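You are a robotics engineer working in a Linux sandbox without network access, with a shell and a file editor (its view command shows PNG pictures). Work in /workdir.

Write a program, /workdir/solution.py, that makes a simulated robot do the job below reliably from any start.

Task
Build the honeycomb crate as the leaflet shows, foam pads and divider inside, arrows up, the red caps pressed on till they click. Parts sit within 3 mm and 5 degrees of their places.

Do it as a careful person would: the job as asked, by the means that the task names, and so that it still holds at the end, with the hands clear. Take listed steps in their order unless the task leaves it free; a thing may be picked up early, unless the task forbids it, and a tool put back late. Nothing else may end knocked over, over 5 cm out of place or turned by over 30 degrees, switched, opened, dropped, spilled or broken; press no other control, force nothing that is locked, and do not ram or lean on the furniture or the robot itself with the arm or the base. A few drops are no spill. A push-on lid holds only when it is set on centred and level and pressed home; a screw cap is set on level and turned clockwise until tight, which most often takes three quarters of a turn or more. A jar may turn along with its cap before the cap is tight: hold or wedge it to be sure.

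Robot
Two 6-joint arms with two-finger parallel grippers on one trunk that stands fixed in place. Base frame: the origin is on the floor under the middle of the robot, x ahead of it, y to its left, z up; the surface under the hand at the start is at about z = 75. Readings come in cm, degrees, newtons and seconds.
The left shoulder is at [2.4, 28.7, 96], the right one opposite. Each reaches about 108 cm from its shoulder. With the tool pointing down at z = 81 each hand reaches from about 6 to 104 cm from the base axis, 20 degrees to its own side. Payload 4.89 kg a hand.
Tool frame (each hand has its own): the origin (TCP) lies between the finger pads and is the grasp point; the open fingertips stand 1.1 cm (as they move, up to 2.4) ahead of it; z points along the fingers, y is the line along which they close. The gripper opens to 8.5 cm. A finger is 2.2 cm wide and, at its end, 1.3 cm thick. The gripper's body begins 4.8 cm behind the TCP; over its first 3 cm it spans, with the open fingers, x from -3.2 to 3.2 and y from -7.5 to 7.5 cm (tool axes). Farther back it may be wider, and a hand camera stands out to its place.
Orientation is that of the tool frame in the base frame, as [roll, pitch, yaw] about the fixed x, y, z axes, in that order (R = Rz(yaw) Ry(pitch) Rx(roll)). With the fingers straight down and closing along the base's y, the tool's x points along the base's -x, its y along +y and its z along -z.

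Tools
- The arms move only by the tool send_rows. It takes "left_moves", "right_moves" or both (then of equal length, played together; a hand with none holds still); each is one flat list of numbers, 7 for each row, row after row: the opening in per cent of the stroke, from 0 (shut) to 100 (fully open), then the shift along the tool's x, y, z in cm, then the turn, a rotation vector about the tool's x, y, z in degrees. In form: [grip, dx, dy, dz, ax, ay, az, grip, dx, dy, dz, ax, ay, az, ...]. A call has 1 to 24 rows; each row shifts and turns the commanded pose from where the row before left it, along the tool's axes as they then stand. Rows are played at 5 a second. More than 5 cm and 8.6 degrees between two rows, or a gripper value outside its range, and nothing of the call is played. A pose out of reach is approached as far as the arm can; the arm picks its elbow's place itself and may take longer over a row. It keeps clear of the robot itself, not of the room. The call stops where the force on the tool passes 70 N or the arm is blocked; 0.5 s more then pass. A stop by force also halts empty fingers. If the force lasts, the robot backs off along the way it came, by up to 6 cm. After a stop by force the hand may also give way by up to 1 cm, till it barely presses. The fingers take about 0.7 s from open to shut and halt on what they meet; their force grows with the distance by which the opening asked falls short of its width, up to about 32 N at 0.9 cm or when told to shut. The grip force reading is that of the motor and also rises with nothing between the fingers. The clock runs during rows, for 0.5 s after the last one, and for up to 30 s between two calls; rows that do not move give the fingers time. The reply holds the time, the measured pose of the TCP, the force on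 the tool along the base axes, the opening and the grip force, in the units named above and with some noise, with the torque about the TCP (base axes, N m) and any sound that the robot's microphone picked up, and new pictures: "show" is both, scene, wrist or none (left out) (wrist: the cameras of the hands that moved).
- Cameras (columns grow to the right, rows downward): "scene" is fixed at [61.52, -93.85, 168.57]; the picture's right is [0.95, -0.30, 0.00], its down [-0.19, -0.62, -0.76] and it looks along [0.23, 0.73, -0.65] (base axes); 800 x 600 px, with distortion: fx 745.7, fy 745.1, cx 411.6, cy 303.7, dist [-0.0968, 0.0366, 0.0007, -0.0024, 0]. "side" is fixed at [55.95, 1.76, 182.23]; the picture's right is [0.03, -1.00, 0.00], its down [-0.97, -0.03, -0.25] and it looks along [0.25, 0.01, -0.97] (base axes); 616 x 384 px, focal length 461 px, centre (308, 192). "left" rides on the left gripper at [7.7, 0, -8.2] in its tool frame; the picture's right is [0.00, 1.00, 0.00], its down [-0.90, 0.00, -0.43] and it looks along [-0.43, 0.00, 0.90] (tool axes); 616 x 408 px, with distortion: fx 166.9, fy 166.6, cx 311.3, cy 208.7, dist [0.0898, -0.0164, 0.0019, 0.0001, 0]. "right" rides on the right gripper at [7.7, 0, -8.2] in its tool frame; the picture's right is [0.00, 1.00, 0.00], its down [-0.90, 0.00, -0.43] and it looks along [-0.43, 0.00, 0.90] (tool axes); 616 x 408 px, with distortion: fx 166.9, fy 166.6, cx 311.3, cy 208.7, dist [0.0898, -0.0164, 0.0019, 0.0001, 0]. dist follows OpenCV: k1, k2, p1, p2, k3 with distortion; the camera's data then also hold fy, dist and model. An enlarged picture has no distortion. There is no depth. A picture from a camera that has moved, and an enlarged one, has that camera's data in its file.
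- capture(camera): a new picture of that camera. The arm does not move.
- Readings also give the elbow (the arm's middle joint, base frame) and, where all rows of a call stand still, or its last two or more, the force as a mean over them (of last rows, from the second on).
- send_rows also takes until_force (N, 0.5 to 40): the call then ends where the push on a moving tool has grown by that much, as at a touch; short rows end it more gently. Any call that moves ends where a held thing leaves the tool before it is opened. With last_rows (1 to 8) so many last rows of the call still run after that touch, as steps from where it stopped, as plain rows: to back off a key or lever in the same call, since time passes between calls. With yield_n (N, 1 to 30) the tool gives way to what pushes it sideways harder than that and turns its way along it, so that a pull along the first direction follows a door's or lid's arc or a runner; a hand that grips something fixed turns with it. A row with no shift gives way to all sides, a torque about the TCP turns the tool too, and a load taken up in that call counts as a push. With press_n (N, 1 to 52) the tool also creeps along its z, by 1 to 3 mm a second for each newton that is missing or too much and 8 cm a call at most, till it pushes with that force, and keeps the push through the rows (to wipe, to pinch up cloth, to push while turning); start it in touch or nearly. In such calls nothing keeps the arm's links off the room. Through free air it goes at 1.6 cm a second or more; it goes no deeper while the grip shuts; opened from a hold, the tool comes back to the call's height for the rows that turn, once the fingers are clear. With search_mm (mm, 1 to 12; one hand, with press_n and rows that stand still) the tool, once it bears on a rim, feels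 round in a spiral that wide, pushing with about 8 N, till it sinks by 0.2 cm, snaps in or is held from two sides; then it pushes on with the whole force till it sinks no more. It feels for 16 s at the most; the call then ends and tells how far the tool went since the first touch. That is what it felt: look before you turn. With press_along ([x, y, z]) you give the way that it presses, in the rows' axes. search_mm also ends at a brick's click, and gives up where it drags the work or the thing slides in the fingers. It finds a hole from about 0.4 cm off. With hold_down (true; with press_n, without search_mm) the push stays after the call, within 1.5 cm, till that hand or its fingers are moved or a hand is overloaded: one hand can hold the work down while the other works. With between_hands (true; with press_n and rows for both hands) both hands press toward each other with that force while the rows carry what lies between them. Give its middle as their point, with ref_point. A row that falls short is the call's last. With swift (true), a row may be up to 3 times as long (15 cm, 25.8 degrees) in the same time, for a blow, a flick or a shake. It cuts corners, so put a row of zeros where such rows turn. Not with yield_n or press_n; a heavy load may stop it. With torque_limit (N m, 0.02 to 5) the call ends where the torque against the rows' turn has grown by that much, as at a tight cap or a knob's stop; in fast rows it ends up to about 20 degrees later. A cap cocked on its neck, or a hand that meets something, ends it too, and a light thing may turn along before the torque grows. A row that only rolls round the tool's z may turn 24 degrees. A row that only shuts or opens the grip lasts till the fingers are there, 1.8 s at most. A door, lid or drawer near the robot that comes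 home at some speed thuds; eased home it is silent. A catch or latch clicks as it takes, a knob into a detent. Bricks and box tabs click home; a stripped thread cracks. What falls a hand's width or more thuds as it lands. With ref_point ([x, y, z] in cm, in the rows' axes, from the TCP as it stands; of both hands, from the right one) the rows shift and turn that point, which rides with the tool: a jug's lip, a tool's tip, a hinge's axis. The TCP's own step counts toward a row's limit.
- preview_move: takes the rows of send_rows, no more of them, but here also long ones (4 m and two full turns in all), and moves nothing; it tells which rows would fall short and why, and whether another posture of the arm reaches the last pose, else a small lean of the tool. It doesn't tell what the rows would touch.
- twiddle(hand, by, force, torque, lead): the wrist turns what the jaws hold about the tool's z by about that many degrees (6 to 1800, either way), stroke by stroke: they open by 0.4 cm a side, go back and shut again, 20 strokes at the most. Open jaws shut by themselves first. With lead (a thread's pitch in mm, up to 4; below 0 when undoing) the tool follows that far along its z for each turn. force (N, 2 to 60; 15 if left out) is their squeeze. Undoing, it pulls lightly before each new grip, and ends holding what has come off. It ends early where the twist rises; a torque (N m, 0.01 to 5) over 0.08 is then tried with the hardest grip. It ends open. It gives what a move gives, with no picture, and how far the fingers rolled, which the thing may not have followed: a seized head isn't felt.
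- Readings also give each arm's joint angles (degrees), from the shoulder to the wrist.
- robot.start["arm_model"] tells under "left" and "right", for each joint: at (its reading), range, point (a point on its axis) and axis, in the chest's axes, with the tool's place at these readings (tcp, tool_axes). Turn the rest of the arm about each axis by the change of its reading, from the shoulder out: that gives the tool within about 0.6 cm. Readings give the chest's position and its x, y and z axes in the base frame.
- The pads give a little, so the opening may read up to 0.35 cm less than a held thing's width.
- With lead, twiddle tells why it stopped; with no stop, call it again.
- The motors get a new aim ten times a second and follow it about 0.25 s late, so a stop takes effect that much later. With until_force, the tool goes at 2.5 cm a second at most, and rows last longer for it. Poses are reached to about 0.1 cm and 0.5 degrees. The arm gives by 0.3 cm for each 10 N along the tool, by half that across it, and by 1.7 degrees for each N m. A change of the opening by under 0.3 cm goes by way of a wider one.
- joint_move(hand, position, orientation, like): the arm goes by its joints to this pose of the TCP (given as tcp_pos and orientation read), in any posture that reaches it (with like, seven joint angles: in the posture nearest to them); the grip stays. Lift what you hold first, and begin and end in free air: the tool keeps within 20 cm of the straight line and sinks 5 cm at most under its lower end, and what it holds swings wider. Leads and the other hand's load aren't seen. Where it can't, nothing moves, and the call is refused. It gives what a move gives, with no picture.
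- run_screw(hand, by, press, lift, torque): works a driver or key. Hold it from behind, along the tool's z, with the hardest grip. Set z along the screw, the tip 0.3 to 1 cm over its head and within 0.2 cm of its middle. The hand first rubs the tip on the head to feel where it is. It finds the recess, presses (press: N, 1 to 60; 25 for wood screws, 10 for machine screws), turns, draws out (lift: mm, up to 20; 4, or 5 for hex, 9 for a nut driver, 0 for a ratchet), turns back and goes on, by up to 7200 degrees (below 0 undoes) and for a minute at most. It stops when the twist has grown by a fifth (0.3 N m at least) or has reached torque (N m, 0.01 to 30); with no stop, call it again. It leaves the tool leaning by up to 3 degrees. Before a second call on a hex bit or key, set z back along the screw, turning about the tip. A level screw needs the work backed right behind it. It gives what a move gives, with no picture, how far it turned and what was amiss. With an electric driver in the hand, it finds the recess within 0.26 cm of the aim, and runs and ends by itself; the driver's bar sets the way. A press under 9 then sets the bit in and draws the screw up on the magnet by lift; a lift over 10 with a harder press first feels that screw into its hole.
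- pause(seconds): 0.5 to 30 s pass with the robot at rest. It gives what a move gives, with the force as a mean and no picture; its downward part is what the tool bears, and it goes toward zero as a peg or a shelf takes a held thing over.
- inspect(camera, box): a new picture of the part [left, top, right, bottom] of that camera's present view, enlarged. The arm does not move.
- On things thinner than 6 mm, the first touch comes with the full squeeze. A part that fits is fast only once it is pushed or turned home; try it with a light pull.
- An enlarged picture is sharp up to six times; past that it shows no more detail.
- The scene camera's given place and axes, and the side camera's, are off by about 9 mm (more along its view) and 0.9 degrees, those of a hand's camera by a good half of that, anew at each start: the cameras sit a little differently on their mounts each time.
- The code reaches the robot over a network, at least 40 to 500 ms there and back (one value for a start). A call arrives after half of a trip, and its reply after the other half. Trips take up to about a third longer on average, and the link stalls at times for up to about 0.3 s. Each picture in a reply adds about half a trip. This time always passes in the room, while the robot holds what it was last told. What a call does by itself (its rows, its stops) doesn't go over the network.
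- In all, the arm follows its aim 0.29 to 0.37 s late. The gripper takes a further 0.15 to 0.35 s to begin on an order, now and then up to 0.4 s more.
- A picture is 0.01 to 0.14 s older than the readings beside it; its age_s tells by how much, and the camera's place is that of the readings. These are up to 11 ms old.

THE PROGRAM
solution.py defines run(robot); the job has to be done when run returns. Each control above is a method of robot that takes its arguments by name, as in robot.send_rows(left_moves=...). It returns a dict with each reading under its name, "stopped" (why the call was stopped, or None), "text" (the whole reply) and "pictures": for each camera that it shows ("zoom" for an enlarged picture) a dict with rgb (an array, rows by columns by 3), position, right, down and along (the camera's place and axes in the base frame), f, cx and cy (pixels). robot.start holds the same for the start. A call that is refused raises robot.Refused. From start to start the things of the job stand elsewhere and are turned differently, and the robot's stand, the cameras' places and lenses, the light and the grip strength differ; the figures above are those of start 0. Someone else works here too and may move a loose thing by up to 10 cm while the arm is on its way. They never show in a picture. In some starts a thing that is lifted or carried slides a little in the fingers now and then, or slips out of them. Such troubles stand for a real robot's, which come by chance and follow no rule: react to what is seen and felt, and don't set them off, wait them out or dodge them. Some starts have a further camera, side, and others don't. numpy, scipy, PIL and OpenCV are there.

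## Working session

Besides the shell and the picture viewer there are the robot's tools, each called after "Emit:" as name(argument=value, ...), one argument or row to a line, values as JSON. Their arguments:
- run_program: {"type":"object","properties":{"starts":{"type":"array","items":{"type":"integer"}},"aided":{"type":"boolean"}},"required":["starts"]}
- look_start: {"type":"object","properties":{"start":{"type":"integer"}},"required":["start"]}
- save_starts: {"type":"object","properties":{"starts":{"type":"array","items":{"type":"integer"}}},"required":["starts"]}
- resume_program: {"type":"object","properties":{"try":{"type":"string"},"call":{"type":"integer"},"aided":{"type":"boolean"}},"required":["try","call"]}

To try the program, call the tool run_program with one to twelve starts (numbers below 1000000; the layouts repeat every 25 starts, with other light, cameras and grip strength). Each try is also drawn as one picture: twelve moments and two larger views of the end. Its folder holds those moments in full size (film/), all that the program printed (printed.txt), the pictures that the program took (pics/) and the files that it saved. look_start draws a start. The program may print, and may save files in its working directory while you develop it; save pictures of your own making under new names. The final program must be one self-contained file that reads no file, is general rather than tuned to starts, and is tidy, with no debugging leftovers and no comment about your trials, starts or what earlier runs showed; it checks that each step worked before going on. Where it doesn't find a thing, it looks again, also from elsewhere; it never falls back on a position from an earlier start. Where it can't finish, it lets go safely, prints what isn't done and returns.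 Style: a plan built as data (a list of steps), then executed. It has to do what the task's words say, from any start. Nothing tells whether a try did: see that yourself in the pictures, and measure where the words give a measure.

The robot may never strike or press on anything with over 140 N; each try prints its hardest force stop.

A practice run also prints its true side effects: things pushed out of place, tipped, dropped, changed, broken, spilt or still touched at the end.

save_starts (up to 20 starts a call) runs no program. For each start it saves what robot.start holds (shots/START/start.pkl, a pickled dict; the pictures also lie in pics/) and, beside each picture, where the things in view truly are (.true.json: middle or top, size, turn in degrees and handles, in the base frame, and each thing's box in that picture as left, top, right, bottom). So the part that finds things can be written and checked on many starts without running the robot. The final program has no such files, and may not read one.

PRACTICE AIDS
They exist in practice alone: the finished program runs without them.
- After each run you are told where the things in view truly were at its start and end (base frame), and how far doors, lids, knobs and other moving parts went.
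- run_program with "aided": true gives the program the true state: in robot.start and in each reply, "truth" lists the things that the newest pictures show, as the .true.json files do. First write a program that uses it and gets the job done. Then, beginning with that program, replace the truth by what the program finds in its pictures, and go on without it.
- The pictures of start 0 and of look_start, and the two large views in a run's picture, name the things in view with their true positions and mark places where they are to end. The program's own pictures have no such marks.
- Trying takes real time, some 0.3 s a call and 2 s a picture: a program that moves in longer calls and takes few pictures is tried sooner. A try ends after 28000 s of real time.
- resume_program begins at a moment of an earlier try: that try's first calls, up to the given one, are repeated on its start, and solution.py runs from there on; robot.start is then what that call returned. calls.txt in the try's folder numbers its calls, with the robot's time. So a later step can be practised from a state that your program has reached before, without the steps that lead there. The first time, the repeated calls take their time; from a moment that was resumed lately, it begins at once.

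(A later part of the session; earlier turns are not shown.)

```bash
cd /workdir; cp dev/final_042.py solution.py; cat src/a_geometry.py src/b_parts.py
```

```text
"""Builds the honeycomb crate: pads, posts, divider, walls, lid and caps, in the leaflet's order.

The parts are found by fitting their drawn shapes to the pictures of the hand cameras, which are
first calibrated on the crate's base. Lengths are in cm, angles in degrees, forces in N.
"""
import itertools
import math
import os
from contextlib import suppress
from dataclasses import dataclass, field, replace
from functools import cached_property

os.environ.setdefault('OPENBLAS_NUM_THREADS', '1')

import cv2
import numpy as np
from scipy.ndimage import gaussian_filter1d
from scipy.optimize import least_squares
from scipy.spatial import ConvexHull
from scipy.spatial.transform import Rotation

RANDOM = np.random.default_rng(0)
UP = np.array([0.0, 0.0, 1.0])
SIGNS = list(itertools.product((1, -1), repeat=2))


class Trouble(Exception):
    """Something did not go as planned: the message says what, and the weight how gravely."""

    def __init__(self, message, weight=1):
        super().__init__(message)
        self.weight = weight


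class Blocked(Trouble):
    """A hand does not get to where it is sent."""


# ---------------------------------------------------------------- frames and boxes

def twist(steps):
    """Frames from rows of a shift and a rotation vector."""
    steps = np.asarray(steps, float)
    out = np.tile(np.eye(4), steps.shape[:-1] + (1, 1))
    out[..., :3, 3] = steps[..., :3]
    turns = Rotation.from_rotvec(steps[..., 3:].reshape(-1, 3), degrees=True)
    out[..., :3, :3] = turns.as_matrix().reshape(out[..., :3, :3].shape)
    return out


def shift(x=0.0, y=0.0, z=0.0):
    return twist([x, y, z, 0, 0, 0])


def turn(x=0.0, y=0.0, z=0.0):
    return twist([0, 0, 0, x, y, z])


def inv(frames):
    return np.linalg.inv(frames)


def apply(frame, points):
    return np.asarray(points, float) @ frame[:3, :3].T + frame[:3, 3]


def rotation_vector(frame):
    return Rotation.from_matrix(frame[:3, :3]).as_rotvec(degrees=True)


def difference(a, b):
    """How far, and by what angle, two frames differ."""
    return np.linalg.norm(a[:3, 3] - b[:3, 3]), np.linalg.norm(rotation_vector(inv(a) @ b))


def between(a, b, step, angle):
    """Evenly spaced frames after a, up to and including b."""
    length, swing = difference(a, b)
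    count = max(1, math.ceil(max(length / step, swing / angle)))
    share = np.arange(1, count + 1)[:, None] / count
    out = a @ twist(share * np.r_[0, 0, 0, rotation_vector(inv(a) @ b)])
    out[:, :3, 3] = a[:3, 3] + share * (b[:3, 3] - a[:3, 3])
    return out


def midway(a, b):
    out = a @ turn(*rotation_vector(inv(a) @ b) / 2)
    out[:3, 3] = (a[:3, 3] + b[:3, 3]) / 2
    return out


def lifted(heights):
    return twist(np.outer(heights, (0, 0, 1, 0, 0, 0)))


def spun(count):
    """So many even turns about z."""
    return twist(np.outer(np.arange(count) * 360 / count, (0, 0, 0, 0, 0, 1)))


def unit(vectors):
    return vectors / np.maximum(np.linalg.norm(vectors, axis=-1, keepdims=True), 1e-9)


def framed(points, directions):
    """Frames at the points, with their x along the directions."""
    aside = unit(np.cross(directions, (0.31, 0.47, 0.83)))
    frames = np.tile(np.eye(4), (len(points), 1, 1))
    frames[:, :3] = np.stack([directions, aside, np.cross(directions, aside), points], 2)
    return frames


def tilt_of(frame):
    return math.degrees(math.acos(np.clip(frame[2, 2], -1, 1)))


def heading(vector):
    return math.degrees(math.atan2(vector[1], vector[0]))


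def leaning(azimuth, tilt):
    """The tool pointing down and leaning toward azimuth, with its camera on the low side."""
    return turn(z=azimuth) @ turn(y=180 - tilt)


@dataclass
class Boxes:
    """Oriented boxes: their frames and half sizes."""
    frames: np.ndarray
    half: np.ndarray

    @staticmethod
    def spanning(*spans):
        """Boxes along the axes, each given as x0, x1, y0, y1, z0, z1."""
        spans = np.array(spans, float).reshape(-1, 3, 2)
        middles = np.c_[spans.mean(2), np.zeros((len(spans), 3))]
        return Boxes(twist(middles), np.abs(spans[..., 1] - spans[..., 0]) / 2)

    @staticmethod
    def join(groups):
        return Boxes(np.concatenate([group.frames for group in groups], -3),
                     np.concatenate([group.half for group in groups]))

    def at(self, poses):
        return Boxes(poses[..., None, :, :] @ self.frames, self.half)

    def corners(self):
        signs = np.array(list(itertools.product((1, -1), repeat=3)))
        local = self.half[:, None] * signs
        return (local @ self.frames[:, :3, :3].swapaxes(1, 2) + self.frames[:, None, :3, 3])

    def gaps(self, other, far=5.0):
        """For each pose of these boxes, a lower bound of their distance from the others."""
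        frames = self.frames.reshape(-1, len(self.half), 4, 4)
        extent = np.einsum('pbij,bj->pbi', np.abs(frames[..., :3, :3]), self.half)
        other_extent = np.einsum('bij,bj->bi', np.abs(other.frames[:, :3, :3]), other.half)
        apart = np.abs(frames[:, :, None, :3, 3] - other.frames[:, :3, 3])
        pose, i, j = np.nonzero((apart - extent[:, :, None] - other_extent).max(-1) < far)
        a, b = frames[pose, i], other.frames[j]
        axes_a, axes_b = a[:, :3, :3].swapaxes(1, 2), b[:, :3, :3].swapaxes(1, 2)
        crossed = np.cross(axes_a[:, :, None], axes_b[:, None]).reshape(-1, 9, 3)
        axes = np.concatenate([axes_a, axes_b, unit(crossed)], 1)
        gap = np.abs(axes @ (b[:, :3, 3:] - a[:, :3, 3:]))
        gap -= np.abs(axes @ a[:, :3, :3]) @ self.half[i][..., None]
        gap -= np.abs(axes @ b[:, :3, :3]) @ other.half[j][..., None]
        gap[np.linalg.norm(axes, axis=2) < 0.5] = -np.inf
        out = np.full(len(frames), far)
        np.minimum.at(out, pose, gap.max((1, 2), initial=-np.inf))
        return out

    def first_hits(self, eye, rays, grow=0.0):
        """In how many of its own lengths each ray from the eye meets a box."""
        nearest = np.full(len(rays), np.inf)
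        for frame, half in zip(self.frames, self.half + grow):
            start = (eye - frame[:3, 3]) @ frame[:3, :3]
            along = frame[:3, :3].T @ rays.T + 1e-12
            one, two = (-half - start)[:, None] / along, (half - start)[:, None] / along
            enter, leave = np.minimum(one, two).max(0), np.maximum(one, two).min(0)
            nearest = np.where((0 < enter) & (enter < leave), np.minimum(nearest, enter), nearest)
        return nearest


# ---------------------------------------------------------------- the kit

DECK_HEIGHT = 5.3           # top of the base above the bench
HOLDER_HEIGHT = 0.8         # the rack's and the post holder's floor above the bench
PEG_X, PEG_Y = 10.5, 7.2    # the pegs, from the middle of the base
PEG_HEIGHT = 2.4
RAIL_HEIGHT = 1.6           # of the base's rails
RACK_HEIGHT = 1.2           # of the rack's rails
WALL_HEIGHT = 9.95
PIN_TOP = 12.7
LID_THICKNESS = 1.5
PAD_OFFSET = 3.7


def block(x0, x1, y0, y1, z0, z1):
    return list(itertools.product((x0, x1), (y0, y1), (z0, z1)))


def barrel(*rings, sides=24):
    """A round body from rings of radius and height."""
    angles = np.arange(sides) * 2 * math.pi / sides
    return [(r * math.cos(a), r * math.sin(a), z) for r, z in rings for a in angles]


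def outline(corners, normal):
    """The lines of a figure that is drawn on a face."""
    return [(a, b, normal) for a, b in zip(corners, corners[1:] + corners[:1])]


def square(x, y, half, z):
    return [(x + i * half, y + j * half, z) for i, j in ((1, 1), (-1, 1), (-1, -1), (1, -1))]


class Shape:
    """A kind of part: points on its edges and faces to see it by, and boxes to keep clear of."""

    def __init__(self, name, colour, bodies, solids, spacing, lines=(), turns=2):
        self.name, self.colour, self.turns = name, colour, turns
        self.solids, self.core = Boxes.spanning(*solids), Boxes.spanning(solids[0])
        self.foot = Boxes.spanning((*solids[0][:5], min(solids[0][5], 3)))
        self.hulls = [ConvexHull(np.array(body, float)) for body in bodies]
        self.vertices = np.concatenate([hull.points for hull in self.hulls])
        low, high = self.vertices.min(0), self.vertices.max(0)
        self.middle, self.size = (low + high) / 2, high - low
        self.radius = np.linalg.norm(self.size) / 2
        edges = [edge for hull in self.hulls for edge in self.edges_of(hull)]
        edges += [(np.array(a), np.array(b), normal, normal, True) for a, b, normal in lines]
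        samples = []
        for a, b, left, right, sharp in edges:
            count = max(1, round(np.linalg.norm(b - a) / spacing))
            samples += [np.r_[a + (b - a) * (i + 0.5) / count, unit(b - a), left, right, sharp]
                        for i in range(count)]
        samples = RANDOM.permutation(samples)
        self.points, self.along, self.left, self.right = np.split(samples[:, :12], 4, axis=1)
        self.sharp, self.drawn = samples[:, 12] > 0, (self.left == self.right).all(1)
        self.coats = [self.coat(colour, 56)]
        self.halo = None        # points around a bright part, where the pictures are darker
        self.marks = None       # dark and light points, and their normals, that tell up from down
        self.proof = 0.78, 0.5  # the shares of edges and colour by which it is surely known

    @staticmethod
    def edges_of(hull):
        for face, neighbours in enumerate(hull.neighbors):
            for other in neighbours[neighbours > face]:
                left, right = hull.equations[[face, other], :3]
                if left @ right < 0.9999:
                    a, b = hull.points[np.intersect1d(*hull.simplices[[face, other]])]
                    yield a, b, left, right, left @ right < 0.4

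    def coat(self, colour, count, weight=lambda at, normal: 1):
        """A colour, with points on the faces that have it, and their normals."""
        corners = np.concatenate([hull.points[hull.simplices] for hull in self.hulls])
        normals = np.concatenate([hull.equations[:, :3] for hull in self.hulls])
        sides = corners[:, 1:] - corners[:, :1]
        area = np.linalg.norm(np.cross(sides[:, 0], sides[:, 1]), axis=1)
        area *= weight(corners.mean(1), normals)
        faces = np.searchsorted(area.cumsum(), (np.arange(count) + 0.5) / count * area.sum())
        points = np.einsum('nk,nkj->nj', RANDOM.dirichlet((1, 1, 1), count), corners[faces])
        return colour, points, normals[faces]

    def alike(self, pose):
        """The pose and those that look the same."""
        return pose @ spun(self.turns)

    def tipped(self, pose, *angles):
        """The pose turned about the part's middle."""
        return pose @ shift(*self.middle) @ turn(*angles) @ shift(*-self.middle)

    def upright(self, pose):
        return self.tipped(pose, 180) if pose[2, 2] < 0 else pose

    def lying(self, attitude):
        """The pose in which the part, so turned, stands on the floor with its middle over 0."""
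        x, y, _ = apply(attitude, self.middle)
        return shift(-x, -y, -apply(attitude, self.vertices)[:, 2].min()) @ attitude

    def sits(self, pose, goal):
        """Whether the part is as low and as level at the pose as at the goal."""
        height = apply(pose, self.middle)[2] - apply(goal, self.middle)[2]
        return height < 0.35 and tilt_of(inv(goal) @ pose) < max(4, 25 / self.radius)

    def distances(self, poses, pose):
        """How far the part's corners are, at each of the poses, from where they are at one."""
        corners = np.c_[self.solids.corners()[0], np.ones(8)].T
        return np.min([np.linalg.norm((poses - same)[:, :3] @ corners, axis=1).max(1)
                       for same in self.alike(pose)], axis=0)

    def laid_along(self, frames, count):
        """For each frame, so many random poses with one of the part's edges along its x."""
        edges = inv(framed(self.points, self.along)[~self.drawn]).astype(np.float32)
        rolls = twist(np.outer(np.arange(0, 360, 2), (0, 0, 0, 1, 0, 0)))
        rolls = np.r_[rolls, rolls @ turn(z=180)].astype(np.float32)
        frames = frames.astype(np.float32).repeat(count, 0)
        return frames @ RANDOM.choice(rolls, len(frames)) @ RANDOM.choice(edges, len(frames))

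    def hides(self, eye, points):
        """Which of its own points the shape hides from an eye given in its own frame."""
        hidden = np.zeros(len(points), bool)
        for hull in self.hulls:
            normals, offsets = hull.equations[:, :3], hull.equations[:, 3] + 0.02
            rate = (points - eye) @ normals.T + 1e-12
            cross = -(normals @ eye + offsets) / rate
            enter = np.where(rate < 0, cross, 0).max(1)
            hidden |= enter < np.where(rate > 0, cross, 1).min(1).clip(max=1)
        return hidden


def make_base():
    pegs = [(x * PEG_X - 0.54, x * PEG_X + 0.54, y * PEG_Y - 0.54, y * PEG_Y + 0.54, 0, 2.0)
            for x, y in SIGNS]
    rails = [(-7, 7, 0.57 * side, 0.86 * side, 0, RAIL_HEIGHT) for side in (1, -1)]
    bodies = [block(-12.5, 12.5, -9.2, 9.2, -0.02, 0)]
    bodies += [block(*rail[:5], 1.25) + block(-7, 7, 0.94 * rail[3], *rail[3:]) for rail in rails]
    bodies += [block(*peg) + square(x * PEG_X, y * PEG_Y, 0.32, PEG_HEIGHT)
               for peg, (x, y) in zip(pegs, SIGNS)]
    solids = [(-12.5, 12.5, -9.2, 9.2, -DECK_HEIGHT, 0), (-14, 14, -10.7, 10.7, -DECK_HEIGHT, -3)]
    solids += rails + [peg[:5] + (PEG_HEIGHT,) for peg in pegs]
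    shape = Shape('base', 'card', bodies, solids, 0.6)
    shape.coats = [shape.coat('card', 32, lambda at, normal: (at[:, 2] < 0.1) * normal[:, 2] > 0)]
    return shape


def make_post():
    """Its channels open toward +x and +y."""
    core = (-1, 1, -1, 1, 0, WALL_HEIGHT)
    bodies = [block(*core), barrel((0.5, WALL_HEIGHT), (0.5, 12.2), (0.28, PIN_TOP), sides=16)]
    for side in (1, -1):
        section = [(0.6, 0), (0.85, 0), (0.85, WALL_HEIGHT), (0.78, WALL_HEIGHT), (0.6, 9.35)]
        flange = [(out, side * across, z) for out in (1, 2.1) for across, z in section]
        bodies += [flange, [(y, x, z) for x, y, z in flange]]
    solids = [core, (-0.5, 0.5, -0.5, 0.5, WALL_HEIGHT, PIN_TOP),
              (1, 2.1, -0.85, 0.85, 0, WALL_HEIGHT), (-0.85, 0.85, 1, 2.1, 0, WALL_HEIGHT)]
    return Shape('post', 'blue', bodies, solids, 0.6, turns=1)


def make_board(name, colour, length, height, lines=()):
    span = (-length / 2, length / 2, -0.5, 0.5, 0, height)
    shape = Shape(name, 'card', [block(*span)], [span], 0.5, lines)
    shape.coats = [shape.coat(colour, 28, lambda at, normal: np.abs(normal[:, 1])),
                   shape.coat('card', 28, lambda at, normal: 1 - np.abs(normal[:, 1]))]
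    shape.proof = 0.82, 0.5
    return shape


def make_wall(name, length):
    """A board with two arrows over a bar printed on both faces."""
    half = [(0.28, 3.7), (0.28, 6.35), (0.88, 6.35)]
    arrow = [*half, (0, 8.15), *[(-x, z) for x, z in half[::-1]]]
    figures = [[(x + aside, z) for x, z in arrow] for aside in (1.1, -1.1)]
    figures += [[(2.08, 2.8), (2.08, 3.33), (-2.08, 3.33), (-2.08, 2.8)]]
    lines = [line for figure in figures for side in (1, -1)
             for line in outline([(x, 0.5 * side, z) for x, z in figure], (0, side, 0))]
    shape = make_board(name, 'card', length, WALL_HEIGHT, lines)
    ink = np.array([(x, y, z) for y in (0.5, -0.5) for x, z in
                    ((1.1, 7.45), (-1.1, 7.45), (0, 3.06), (1.85, 3.06), (-1.85, 3.06))])
    shape.marks = ink, ink * (1, 1, -1) + WALL_HEIGHT * UP, ink * (0, 2, 0)
    return shape


def make_lid():
    plate = (-12.5, 12.5, -9.2, 9.2, 0, LID_THICKNESS)
    handle = (-6, 6, -2, 2, LID_THICKNESS, 4.5)
    holes = [line for x, y in SIGNS
             for line in outline(square(x * PEG_X, y * PEG_Y, 0.62, LID_THICKNESS), UP)]
    return Shape('lid', 'card', [block(*plate), block(*handle)], [plate, handle], 0.6, holes)


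def make_pad():
    plan = [(6.83, 2.4), (7.69, 2.12), (7.98, 1.25)]
    rings = [(0.1, 0.0), (0.0, 0.4), (0.0, 1.6), (0.09, 1.95)]
    body = [(i * (x - inset), j * (y - inset), z)
            for x, y in plan for inset, z in rings for i, j in SIGNS]
    shape = Shape('pad', 'pale', [body], [(-8, 8, -2.4, 2.4, 0, 2)], 0.4)
    shape.coats = [shape.coat('pale', 24, lambda at, normal: np.abs(normal[:, 2]))]
    shape.halo = np.array([(x, y, 1) for x in range(-7, 8, 2) for y in (3.8, -3.8)]
                          + [(x, y, 1) for x in (9.4, -9.4) for y in (-1.5, 0, 1.5)])
    shape.sharp[:], shape.proof = False, (0.62, 0.85)
    return shape


def make_cap():
    body = barrel((1.39, 0), (1.39, 1.73), (1.2, 1.8))
    hole = outline(barrel((0.58, 0), sides=12), -UP)
    shape = Shape('cap', 'red', [body], [(-1.3, 1.3, -1.3, 1.3, 0, 1.8)], 0.25, hole, turns=24)
    shape.core = shape.foot = Boxes.spanning((-0.98, 0.98, -0.98, 0.98, 0, 1.8))
    ring = np.array(barrel((1, 0), sides=6))
    shape.marks = 0.25 * ring, ring, np.tile(-UP, (6, 1))
    return shape


BASE, POST, LID, PAD, CAP = make_base(), make_post(), make_lid(), make_pad(), make_cap()
DIVIDER = make_board('divider', 'pale', 19.6, 8.5)
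LONG_WALL, SHORT_WALL = make_wall('long wall', 18.9), make_wall('short wall', 12.3)
BOARDS = (DIVIDER, LONG_WALL, SHORT_WALL)
STANDING = (POST, *BOARDS)  # these wait upright, in a holder and a rack


# ---------------------------------------------------------------- the robot's body

CAMERA = shift(7.7, 0, -8.2) @ turn(y=-25.47) @ turn(z=90)


def fingertip(opening):
    """How far the fingertips stand ahead of the TCP."""
    return math.sqrt(5.7 ** 2 - (opening / 2 - 0.6) ** 2) - 3.3


def gripper_boxes(opening):
    face, tip = opening / 2, fingertip(opening)
    swing = math.degrees(math.asin((face - 0.6) / 5.7))
    finger = Boxes.join([
        Boxes.spanning((-1.1, 1.1, face, face + 0.72, tip - 3.75, tip),
                       (-0.9, 0.9, face, face + 1.3, tip - 3.75, tip - 0.9),
                       (-1.4, 1.4, face, face + 3.1, tip - 5.0, tip - 3.35),
                       (-1.4, 1.4, 4.3, 7.5, -9, -3.4)),
        Boxes.spanning((-1.8, 1.8, -0.5, 0.6, 0, 6)).at(shift(0, 1.32, -7.2) @ turn(x=-swing))])
    body = Boxes.spanning((-2, 2, -3.4, 3.4, -5.9, -4.8), (-3.2, 3.2, -4.3, 4.3, -8, -5.9),
                          (-3.7, 3.7, -3.7, 3.7, -29, -8), (-5.6, 0, -2, 2, -12.3, -8.1))
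    housing = Boxes.spanning((-2.3, 2.3, -1.3, 1.3, -3.2, -0.2)).at(CAMERA)
    return Boxes.join([finger, finger.at(turn(z=180)), body, housing])
```

```bash
cd /workdir; cat src/f_cell.py
```

```text
# ---------------------------------------------------------------- the work cell: ways and looks

BENCH_GUESS = 75.0
TALLEST = 14.0              # no part on the bench stands higher
BENCH_IN_FRONT = 18.5       # from the base to safely past the bench's edge
ROOM_ON_THE_LEFT = 53.0     # from the base to the room's wall
ROOM_ON_THE_RIGHT = 48.0    # from the base to the things of another job
ROOM_BEHIND = 28.0          # from the base to where the leaflets may stand
INLAND = 20.0               # loads are carried this far behind the bench's edge


def around(point, radius, height=0.0):
    """Points that outline a round region."""
    return np.array(barrel((radius, -height / 2), (radius, height / 2), sides=8)) + point


class Passage:
    """The room that one hand has for a move, with or without a load."""

    def __init__(self, hand, obstacles, openings, load=None):
        self.hand, self.obstacles, self.openings, self.load = hand, obstacles, set(openings), load
        self.least_slack = min(-0.4, hand.slack(hand.pose[None])[0] - 0.4)

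    def gaps(self, poses):
        """The distance from all obstacles at each pose; far below zero out of reach."""
        bodies = [self.hand.body(poses, opening) for opening in self.openings]
        if self.load:
            bodies.append(self.load.thing.shape.solids.at(poses @ self.load.hold))
        gaps = np.min([body.gaps(self.obstacles) for body in bodies], axis=0)
        return np.where(self.hand.slack(poses) > self.least_slack, gaps, -99.0)

    def least_gap(self, waypoints):
        legs = [between(a, b, 1.5, 4.0) for a, b in zip(waypoints, waypoints[1:])]
        poses = np.concatenate([waypoints[:1], *legs])
        return self.gaps(poses).min() if self.hand.slack(poses).min() > self.least_slack else -99.0

    def freed(self, pose):
        """The pose lifted till the load is out of its guides."""
        poses = lifted(np.arange(3, 14, 0.5)) @ pose
        return poses[np.argmax(self.gaps(poses) > 0.6)]

    def column(self, pose):
        """Poses above one, drawn back where reach runs out, to which the way is straight."""
        heights = np.arange(0, 30, 1.5)
        poses = lifted(heights) @ pose
        lack = (0.8 - self.hand.slack(poses)).clip(0, 8)
        back = unit((self.hand.shoulder - pose[:3, 3]) * (1, 1, 0))
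        poses[:, :3, 3] += np.outer((1.2 * (lack - min(lack[0], 0.5))).clip(0, heights), back)
        gaps = self.gaps(poses)
        tight = np.clip(gaps[0] - 0.3, -50, 0.2)
        passable = np.cumprod(gaps >= tight).astype(bool)
        for index in np.nonzero(passable & (lack > 0))[0]:
            passable[index] = self.least_gap([pose, poses[index]]) >= tight
        return [(end, gap) for end, gap in zip(poses[passable], gaps[passable]) if gap > 0.4]

    def exits(self, pose):
        """Roomier poses in any direction from a tight one, to which the way is no tighter."""
        steps = RANDOM.uniform((-12, -10, 0, -12, -12, -15), (4, 10, 9, 12, 12, 15), (300, 6))
        poses = shift(*pose[:3, 3]) @ twist(steps) @ shift(*-pose[:3, 3]) @ pose
        gaps, tight = self.gaps(poses), np.clip(self.gaps(pose[None])[0] - 0.1, -50, 0.2)
        ends = [poses[index] for index in np.argsort(-gaps)[:60] if gaps[index] > 0.6]
        return itertools.islice((end for end in ends if self.least_gap([pose, end]) >= tight), 5)

    def crossing(self, a, b):
        """The straight way between two poses, on which the wrist does not wind past its stop."""
        middle = midway(a, b)
        first, half, last = self.hand.rolls(np.array([a, middle, b]))
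        return [a, b] if abs(first - last) < 160 else [
            a, middle @ turn(z=(first + last) / 2 - half), b]

    def detour(self, a, b):
        middle = (a[:3, 3] + b[:3, 3]) / 2 + RANDOM.uniform((-22, -12, -3), (3, 12, 14))
        azimuth = heading(middle - self.hand.shoulder) + RANDOM.uniform(-60, 60)
        return [a, shift(*middle) @ leaning(azimuth, RANDOM.uniform(0, 35)), b]

    def route(self, start, goal):
        """Waypoints, if any, that lead up and over to above the goal: low, short and clear."""
        wanted = 2.2 + (0.12 * self.load.thing.shape.radius if self.load else 0)

        def cost(waypoints, gap):
            points = np.array(waypoints)[:, :3, 3]
            length = np.linalg.norm(np.diff(points, axis=0), axis=1).sum()
            return length + 2 * points[:, 2].mean() + 15 * max(0, wanted - gap)

        pairs = [([a, b], min(gap_a, gap_b)) for (a, gap_a), (b, gap_b)
                 in itertools.product(self.column(start), self.column(goal))]
        pairs.sort(key=lambda pair: cost(*pair))
        best, lowest = [], np.inf
        for ends, gap in pairs:
            if cost(ends, gap) >= lowest:
                break
            waypoints = self.crossing(*ends)
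            gap = self.least_gap(waypoints)
            if gap > 0.4 and cost(ends, gap) < lowest:
                best, lowest = waypoints, cost(ends, gap)
        for index in RANDOM.integers(len(pairs), size=150) if pairs and not best else ():
            waypoints = self.detour(*pairs[index][0])
            gap = self.least_gap(waypoints)
            if gap > 0.4 and cost(waypoints, gap) < lowest:
                best, lowest = waypoints, cost(waypoints, gap)
        return best


class Cell:
    """What is known of the bench, and how the hands get about over it and look at it."""

    def __init__(self, robot):
        self.link = Link(robot)
        self.hands = [Hand(self.link, side) for side in ('left', 'right')]
        self.base, self.things, self.fixtures = None, [], []
        self.bench = BENCH_GUESS

    def other(self, hand):
        return self.hands[hand is self.hands[0]]

    def nearer_hand(self, point):
        return min(self.hands, key=lambda hand: np.linalg.norm(hand.shoulder - point))

    def solids(self, *without):
        things = [thing for thing in [self.base, *self.things] if thing and thing not in without]
        return self.fixtures + [thing.boxes for thing in things
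                                if thing.state in ('loose', 'built')]

    def level(self, point):
        """The height of the highest known thing around a point."""
        corners = Boxes.join(self.solids()).corners().reshape(-1, 3)
        return corners[(np.abs(corners - point)[:, :2] < 14).all(1), 2].max(initial=self.bench)

    def floor_under(self, point):
        depth = Boxes.join(self.solids()).first_hits(point, -UP[None])[0]
        return max(self.bench, point[2] - depth)

    def room(self):
        """The bench, what borders on it, and all space that a part not yet found may take."""
        lost = [thing for thing in self.things if thing.state == 'lost']
        charted = self.fixtures and not lost
        spans = [(self.front, 200, -150, 150, 0, self.bench + (0 if charted else TALLEST))]
        for thing in lost:
            x, y, z = thing.middle
            top = min(z + thing.shape.size[2] / 2, self.bench + 22,
                      self.level(thing.middle) + 2 * thing.shape.radius)
            spans += [(x - 12, x + 12, y - 12, y + 12, 0, top)]
        if self.base:
            y = self.base.pose[1, 3]
            spans += [(-50, 200, y + ROOM_ON_THE_LEFT, 150, 0, 200),
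                      (self.front, 200, -150, y - ROOM_ON_THE_RIGHT, 0, self.bench + TALLEST)]
        return Boxes.spanning(*spans)

    @property
    def front(self):
        return self.base.pose[0, 3] - BENCH_IN_FRONT if self.base else 30.0

    @property
    def leaflets(self):
        foot = shift(self.base.pose[0, 3] + ROOM_BEHIND, self.base.pose[1, 3], self.bench)
        return Boxes.spanning((0, 30, -90, 28, 0, 40)).at(foot @ turn(y=20))

    def passage(self, hand, *openings):
        other = self.other(hand)
        obstacles = [self.room(), other.boxes, *other.burden(other.pose), *self.solids()]
        return Passage(hand, Boxes.join(obstacles), [round(hand.opening, 1), *openings], hand.load)

    def prospect(self, hand, thing, openings, load=None):
        """The room that a hand will have to work on a thing, while the other hand watches."""
        watcher = self.other(hand)
        obstacles = [self.room(), watcher.boxes_at(self.lookout(watcher), WIDE)]
        return Passage(hand, Boxes.join(obstacles + self.solids(thing)), openings, load)

    def over_base(self, point):
        return (np.abs(apply(inv(self.base.pose), point)[:2]) < BASE.size[:2] / 2).all()

    def inland_route(self, passage, goal):
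        """Waypoints, if any, that keep a load back from the edge over which it could fall."""
        start, load = passage.hand.pose, passage.load

        def behind(pose):
            lack = self.front + INLAND - apply(pose @ load.hold, load.thing.shape.middle)[0]
            return [shift(lack) @ pose] if lack > 4 else []

        if not load or np.linalg.norm((goal - start)[:2, 3]) < 10:
            return []
        low = shift(z=1.5) @ start
        way, room = [low, *behind(low)], min(2, passage.gaps(low[None])[0])
        if len(way) < 2 or passage.least_gap(way) < max(0.6, room - 0.1):
            way = []
        for stop in [*behind(goal), goal]:
            leg = passage.route(way[-1] if way else start, stop)
            if not leg:
                return []
            way += leg
        return way

    def travel(self, hand, goal, opening=WIDE):
        """Takes the hand to a pose; empty fingers take the opening on the way."""
        opening = hand.grip if hand.load else opening
        if max(difference(hand.pose, goal)) < 0.7 and hand.grip == opening:
            return
        passage = self.passage(hand, *[] if hand.load else [opening])
        waypoints = self.inland_route(passage, goal) or passage.route(hand.pose, goal)
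        if not waypoints and passage.column(goal):
            end = next((end for end in passage.exits(hand.pose) if passage.route(end, goal)), None)
            if end is not None:
                hand.feel(end, force=10)
                waypoints = passage.route(hand.pose, goal)
        if not waypoints:
            raise Blocked(f'there is no free way for the {hand.side} hand')
        hand.grip = opening
        if hand.move(*waypoints):
            raise Blocked(f'the {hand.side} hand was stopped on its way')
        if difference(waypoints[-1], goal)[0] > 0.1 and hand.feel(goal, force=10):
            hand.feel(shift(z=1.5) @ hand.pose, force=20)

    def park(self, hand):
        self.travel(hand, shift(52, 32 * hand.sign, self.bench + 33) @ leaning(0, 0))

    def park_empty_hands(self):
        """Tries each hand twice, as one may be in the way of the other."""
        for hand in self.hands * 2:
            if not hand.load:
                with suppress(Blocked):
                    self.park(hand)

    def lookout(self, hand):
        """A pose well back on the hand's own side, with its camera on the crate."""
        crate = apply(self.base.home, (0, 0, WALL_HEIGHT))
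        return viewpoint(crate, -45 * hand.sign, 35, 46, above=3)

    def watch(self, hand):
        self.travel(hand, self.lookout(hand))

    def picture(self, hand, points):
        return hand.picture(points, Boxes.join([arm.boxes for arm in self.hands]))

    def look(self, point, radius, count):
        hand = self.nearer_hand(point)
        self.watch(self.other(hand))
        return self.survey(hand, point, radius, count)

    def survey(self, hand, point, radius, count):
        """Views of a region from sides that differ as much as reach and the way of sight allow."""
        near = max(19.0, 1.6 * radius)
        poses = np.array([viewpoint(point, azimuth, tilt, distance)
                          for azimuth in range(-120, 121, 20) for tilt in (0, 12, 24, 36, 46)
                          for distance in (near, near + 6, near + 13)])
        room = self.passage(hand, WIDE).gaps(poses), hand.body(poses, WIDE).gaps(self.leaflets)
        poses = poses[np.min([*room, hand.slack(poses)], axis=0) > 2.5]
        eyes = (poses @ CAMERA)[:, :3, 3]
        rays = unit(eyes - point)
        spots = around(point + UP, radius / 2)[::2]
        solids = Boxes.join([self.other(hand).boxes, *self.solids()])
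        merit = np.array([(solids.first_hits(eye, spots - eye) > 1).mean() for eye in eyes])
        merit += rays[:, 2] - 0.012 * np.linalg.norm(eyes - point, axis=1)
        merit += RANDOM.uniform(0, 0.05, len(eyes))
        novelty, views = np.full(len(eyes), 0.55), []
        region = around(point, radius, min(radius, 12))
        for _ in range(min(count + 3, len(poses))):
            best = np.argmax(merit + novelty)
            novelty = np.minimum(novelty, np.linalg.norm(rays - rays[best], axis=1))
            merit[best] = -9
            try:
                self.travel(hand, poses[best])
            except Trouble:
                continue
            views.append(self.picture(hand, region))
            if len(views) == count:
                break
        if len(views) < 2:
            views += [self.picture(arm, region) for arm in self.hands]
        return views


# ---------------------------------------------------------------- finding the parts

STATIONS = [(10, 30), (17, 3), (-2, -28), (13, -27), (22, 30), (0, 22), (6, -20), (5, -38)]


def resting(shape, centre, extent, floor, step):
    """Poses of a shape that stands on the floor, on a grid around the centre."""
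    xs, ys = (np.arange(-half, half + step, step) for half in extent)
    count = 1 if shape is CAP else round(6.3 * shape.radius / shape.turns / step / 1.3)
    count = 12 if shape is POST else count
    yaws = np.arange(count) * 360 / shape.turns / count
    x, y, yaw = (grid.ravel() for grid in np.meshgrid(xs + centre[0], ys + centre[1], yaws))
    return twist(np.c_[x, y, 0 * x + floor, 0 * x, 0 * x, yaw]).astype(np.float32)


class Finder(Cell):
    """Finds the base and the parts, at the start and whenever one has gone astray."""

    def glimpse_base(self):
        """The hand whose camera first sees the base, and roughly where that is."""
        for ahead, aside, hand in itertools.product((72, 55), (8, 30), self.hands):
            spot = np.array([ahead, aside * hand.sign, self.bench])
            self.travel(hand, viewpoint(spot, 0, 12, 40))
            matcher = Matcher(BASE, [self.picture(hand, np.zeros((0, 3)))])
            seeds = resting(BASE, spot, (25, 40), self.bench + DECK_HEIGHT, 1.5)
            fits = matcher.discover(matcher.shortlist(seeds, 0.7, 500), (2, 2, 2, 0, 0, 8), 4)
            if fits and fits[0].sure:
                return hand, fits[0].pose @ turn(z=180 * (fits[0].pose[1, 0] < 0))
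            self.park(hand)
        raise Trouble('the base is not to be seen')

    def calibrate_on(self, hand, base):
        stations = [(0, 25, 24, 20, 0), (-75, 28, 24, 20, 9), (-95, 0, 24, 20, -9),
                    (-30, -12, 27, 20, 0), (0, 3, 22, 30, 12), (75, 0, 24, 20, 0),
                    (60, 18, 25, 20, -8), (-45, 35, 50, -5, 0)]
        deck = apply(base, block(-14, 14, -10.7, 10.7, -1, 1))
        views = []
        for azimuth, tilt, distance, above, aside in stations:
            pose = viewpoint(base[:3, 3], azimuth * hand.sign, tilt, distance, above)
            with suppress(Trouble):
                self.travel(hand, pose @ shift(y=aside * hand.sign))
                views.append(self.picture(hand, deck))
        self.park(hand)
        if len(views) < 5:
            raise Trouble(f'the {hand.side} hand cannot get a good look at the base')
        return calibrate(hand.camera, views, base)

    def find_base(self):
        """Finds the base, and calibrates both cameras on it till they agree."""
        for hand in self.hands:
            self.park(hand)
        for _ in range(3):
            hand, rough = self.glimpse_base()
            first = self.calibrate_on(hand, rough)
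            second = self.calibrate_on(self.other(hand), first.pose)
            apart, _ = difference(first.pose, second.pose)
            if min(first.edges, second.edges) > 0.7 and apart < 0.3:
                pose = midway(first.pose, second.pose)
                self.base, self.bench = Thing(BASE, pose, pose, 'built'), pose[2, 3] - DECK_HEIGHT
                return
        raise Trouble('the two cameras do not agree on where the base is')

    def vacant(self, shape, poses, overlap=0.4):
        """At which of the poses the shape leaves room for the known parts, lean as these may."""
        known = [(thing.shape.core if thing.state == 'built' else thing.shape.foot).at(thing.pose)
                 for thing in [self.base, *self.things] if thing.state in ('loose', 'built')]
        return shape.core.at(poses).gaps(Boxes.join(known), far=0.0) > -overlap

    def spot(self, shape, views, centre):
        """Yields fits of parts of a shape, not yet known, that stand upright around the centre."""
        held_up = shape in STANDING
        step = {LID: 1.5, PAD: 1.2, POST: 0.9}.get(shape, 0.7)
        spread = (step * 1.3, step * 1.3, 0, 0, 0, {CAP: 0, POST: 25}.get(shape, 8))
        seeds = resting(shape, centre, (17, 15), self.bench + held_up * HOLDER_HEIGHT, step)
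        seeds = Matcher(shape, views, self.solids()).shortlist(seeds, step / 2, 4000)
        while len(seeds):
            matcher = Matcher(shape, views, self.solids())
            seeds = matcher.shortlist(seeds[self.vacant(shape, seeds)], step / 2, 4000)
            fits = [fit for fit in matcher.discover(seeds, spread, 4)
                    if fit.good and self.vacant(shape, fit.pose)[0]]
            if not fits:
                return
            yield fits[0]

    def stations(self):
        """Points to look at, which together cover the bench on both sides of the base."""
        return [self.base.pose[:3, 3] + (x, y, 2 - DECK_HEIGHT) for x, y in STATIONS]

    def could_rest(self, fit):
        """Whether a part would stay as the fit has it: lying on the bench, or touching another."""
        shape = fit.shape
        points = apply(fit.pose, shape.vertices)
        floor = min(points[:, 2].min(), self.bench + HOLDER_HEIGHT)
        feet = points[points[:, 2] < max(floor, self.bench) + 0.4] - apply(fit.pose, shape.middle)
        lies = ((feet @ spun(8)[:, :3, 0].T).max(0, initial=-1) > 0).all()
        return lies or shape.solids.at(fit.pose).gaps(Boxes.join(self.solids()))[0] < 0.3

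    def credit(self, fit):
        return fit.merit() - 0.2 * fit.count * (not self.could_rest(fit))

    def laid_flat(self, shape, pose):
        """The pose tipped onto the nearest of the part's sides, on whatever is below it."""
        middle, axis = apply(pose, shape.middle), pose[:3, np.abs(pose[2, :3]).argmax()]
        tipping = unit(np.cross(axis, UP * axis[2])) * math.degrees(math.acos(min(1, abs(axis[2]))))
        pose = shift(*middle) @ turn(*tipping) @ shift(*-middle) @ pose
        return shift(z=self.floor_under(middle) - apply(pose, shape.vertices)[:, 2].min()) @ pose

    def scrutinise(self, fit):
        """The fit again, from closer views of its own."""
        shape = fit.shape
        views = self.look(apply(fit.pose, shape.middle), shape.radius + 3, 3)
        matcher = Matcher(shape, views, self.solids())
        swing = min(30, 50 / shape.radius)
        free = matcher.fit(fit.pose, (0.8, 0.8, 0.8, swing, swing, swing), tries=3000)
        flat = matcher.fit(self.laid_flat(shape, free.pose), (1.2, 1.2, 0, 0, 0, swing))
        level = matcher.fit(fit.pose, (0.8, 0.8, 0, 0, 0, swing / 2))
        doubts = (flat, 0), (level, 0.05 * (tilt_of(fit.pose) > 0.1)), (free, 0.05)
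        fit, _ = max(doubts, key=lambda pair: self.credit(pair[0]) - pair[1] * pair[0].count)
        return matcher.right_way(max([fit, *matcher.look_alikes(fit.pose)], key=Fit.merit))

    def find_parts(self, needed):
        """Looks over the bench till all the needed parts are found."""
        def missing(shape):
            return needed.count(shape) - sum(thing.shape is shape for thing in self.things)

        for point in self.stations() * 2:
            if not any(map(missing, needed)):
                break
            views = self.look(point, 18, 4)
            for shape in (LID, PAD, CAP, POST, LONG_WALL, DIVIDER, SHORT_WALL):
                if shape is SHORT_WALL and missing(LONG_WALL) + missing(DIVIDER):
                    continue
                for fit in itertools.islice(self.spot(shape, views, point), missing(shape)):
                    if fit.likely and (not fit.sure or fit.pose[2, 2] < 0):
                        fit = self.scrutinise(fit)
                    if not (fit.sure and self.vacant(shape, fit.pose)[0]):
                        break
                    self.things.append(Thing(shape, fit.pose, shape.upright(fit.pose)))
        lacking = sorted({shape.name for shape in needed if missing(shape)})
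        if lacking:
            raise Trouble(f'not found on the bench: {", ".join(lacking)}')
        self.add_fixtures()

    def add_fixtures(self):
        """Notes the holder and the rack, which lie under the posts and the boards."""
        for thing in self.things:
            if thing.shape is POST:
                spans = (-3, 3, -3, 3, -HOLDER_HEIGHT, 0), (-0.5, 0.5, -0.5, 0.5, 0, PEG_HEIGHT)
            elif thing.shape in BOARDS:
                spans = [(-11, 11, -2, 2, -HOLDER_HEIGHT, 0)]
                spans += [(-9, 9, 0.7 * side, 1.2 * side, 0, RACK_HEIGHT) for side in (1, -1)]
            else:
                continue
            self.fixtures.append(Boxes.spanning(*spans).at(thing.home))

    def strewn(self, shape, centre, count):
        """Random poses in which a part may have come down on what stands around the centre."""
        cells = np.mgrid[-80:80, -80:80].reshape(2, -1).T * 0.5
        eye = np.r_[centre[:2], 1e4]
        rays = np.c_[cells, np.full(len(cells), self.bench - eye[2])]
        depth = Boxes.join(self.solids()).first_hits(eye, rays).clip(max=1)
        relief = (eye[2] + depth * rays[:, 2]).reshape(160, 160).astype(np.float32)
        sides = twist([[0, 0, 0, x, y, 0] for x, y in
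                       ((0, 0), (0, 0), (180, 0), (90, 0), (-90, 0), (0, 90), (0, -90))])
        points = np.r_[shape.points[:50], shape.coats[0][1][:24]] - shape.middle
        size, batches = 10000, []
        for _ in range(count // size):
            tilt = unit(RANDOM.normal(size=(size, 2))) * 60 * RANDOM.uniform(size=(size, 1)) ** 2
            spot = RANDOM.uniform(-1, 1, (size, 6)) * (17, 17, 0, 0, 0, 180)
            poses = twist(spot) @ twist(np.pad(tilt, ((0, 0), (3, 1))))
            poses = (poses @ RANDOM.choice(sides, size)).astype(np.float32)
            x, y, z = Matcher.turned(poses, points) + poses[:, :3, 3].T[..., None]
            lifts = np.sort(relief[(2 * x + 80).astype(int), (2 * y + 80).astype(int)] - z)
            poses[:, 2, 3] = lifts[np.arange(size), -RANDOM.choice((1, 2, 6), size)]
            batches.append(shift(*centre[:2]) @ poses @ shift(*-shape.middle))
        return np.concatenate(batches).astype(np.float32)

    def stray_edges(self, shape, views, centre):
        """Frames along straight edges that the views agree on and that no known thing has."""
        ends = np.concatenate([one.cross(two, shape.colour)
                               for one, two in itertools.permutations(views, 2)])
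        spans = ends[:, 1] - ends[:, 0]
        lengths = np.linalg.norm(spans, axis=1)
        usable = (3 < lengths) & (lengths < 2 * shape.radius) & (ends[..., 2] > self.bench).all(1)
        usable &= (np.abs(ends - centre) < 22).all((1, 2))
        frames = framed(ends[usable].mean(1), unit(spans[usable]))
        probes = Boxes.spanning((0,) * 6).at(frames)
        frames = frames[probes.gaps(Boxes.join(self.solids()), far=1.0) > 0.3]
        stick = (-1.8, 1.8, -0.01, 0.01, -0.01, 0.01)
        matcher = Matcher(Shape('edge', shape.colour, [block(*stick)], [stick], 0.3), views,
                          self.solids())
        return frames[np.argsort(-matcher.edge_share(frames, 0.05, ...))[:100]]

    def trace(self, thing, views, centre):
        """The fit of a lost part that lies in any way around the centre; or None."""
        shape = thing.shape
        matcher = Matcher(shape, views, self.solids())
        spread = (1, 1, 1, *[min(30, 70 / shape.radius)] * 3)
        hints = [thing.pose, thing.home]
        if thing.place is not None:
            hints.append(self.base.pose @ thing.place)
        fits = [matcher.fit(hint, spread) for hint in hints]
        if not any(fit.sure and self.could_rest(fit) and self.vacant(shape, fit.pose)[0]
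                   for fit in fits):
            for seeds in (self.strewn(shape, centre, 300000),
                          shape.laid_along(self.stray_edges(shape, views, centre), 3000)):
                seeds = matcher.shortlist(seeds, 0.5, 5000)
                seeds = matcher.breed(seeds, lambda poses: self.vacant(shape, poses, 0.7))
                fits += matcher.discover(seeds, spread, 5)
            fits += itertools.islice(self.spot(shape, views, centre), 1)
        fits = [fit for fit in fits if fit.good and self.vacant(shape, fit.pose)[0]]
        return max(fits, key=self.credit, default=None)

    def audit(self, views):
        """Notes which of the loose parts in view have been knocked askew, or knocked away."""
        for thing in self.things:
            if thing.state != 'loose' or thing.shape is CAP:
                continue
            matcher = Matcher(thing.shape, views, self.solids(thing))
            fit = matcher.judge(thing.pose)
            standing = thing.shape in STANDING and tilt_of(thing.pose) < 20
            if standing and fit.count > 100 and not fit.sure:
                spread = (2, 0.3, 0.2, 16, 1, 2)
                spread = (0.3, 0.3, 0.3, 20, 20, 10) if thing.shape is POST else spread
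                askew = matcher.fit(thing.pose, spread, thing.pose, 3000)
                if askew.edges > 0.45 and askew.beats(fit, 0.12):
                    fit, thing.pose = askew, askew.pose
            if fit.count > 150 and fit.edges < 0.55:
                thing.state = 'lost'

    def relocate(self, thing):
        """Looks for a part that has been moved or dropped, first where it was last."""
        shape, last = thing.shape, thing.middle
        last[2] = self.floor_under(last + 40 * UP) + 2
        stations = sorted(self.stations(), key=lambda point: np.linalg.norm(point - last))
        for point in [last, last, *stations[:5]]:
            views = self.look(point, 16, 4)
            self.audit(views)
            fit = self.trace(thing, views, point)
            fit = fit and fit.likely and self.scrutinise(fit)
            if fit and fit.sure and self.vacant(shape, fit.pose)[0]:
                thing.pose = shape.upright(fit.pose) if shape in (PAD, DIVIDER) else fit.pose
                thing.state = 'loose'
                return self.audit(views)
        raise Trouble(f'the {shape.name} is not to be found', 4)
```

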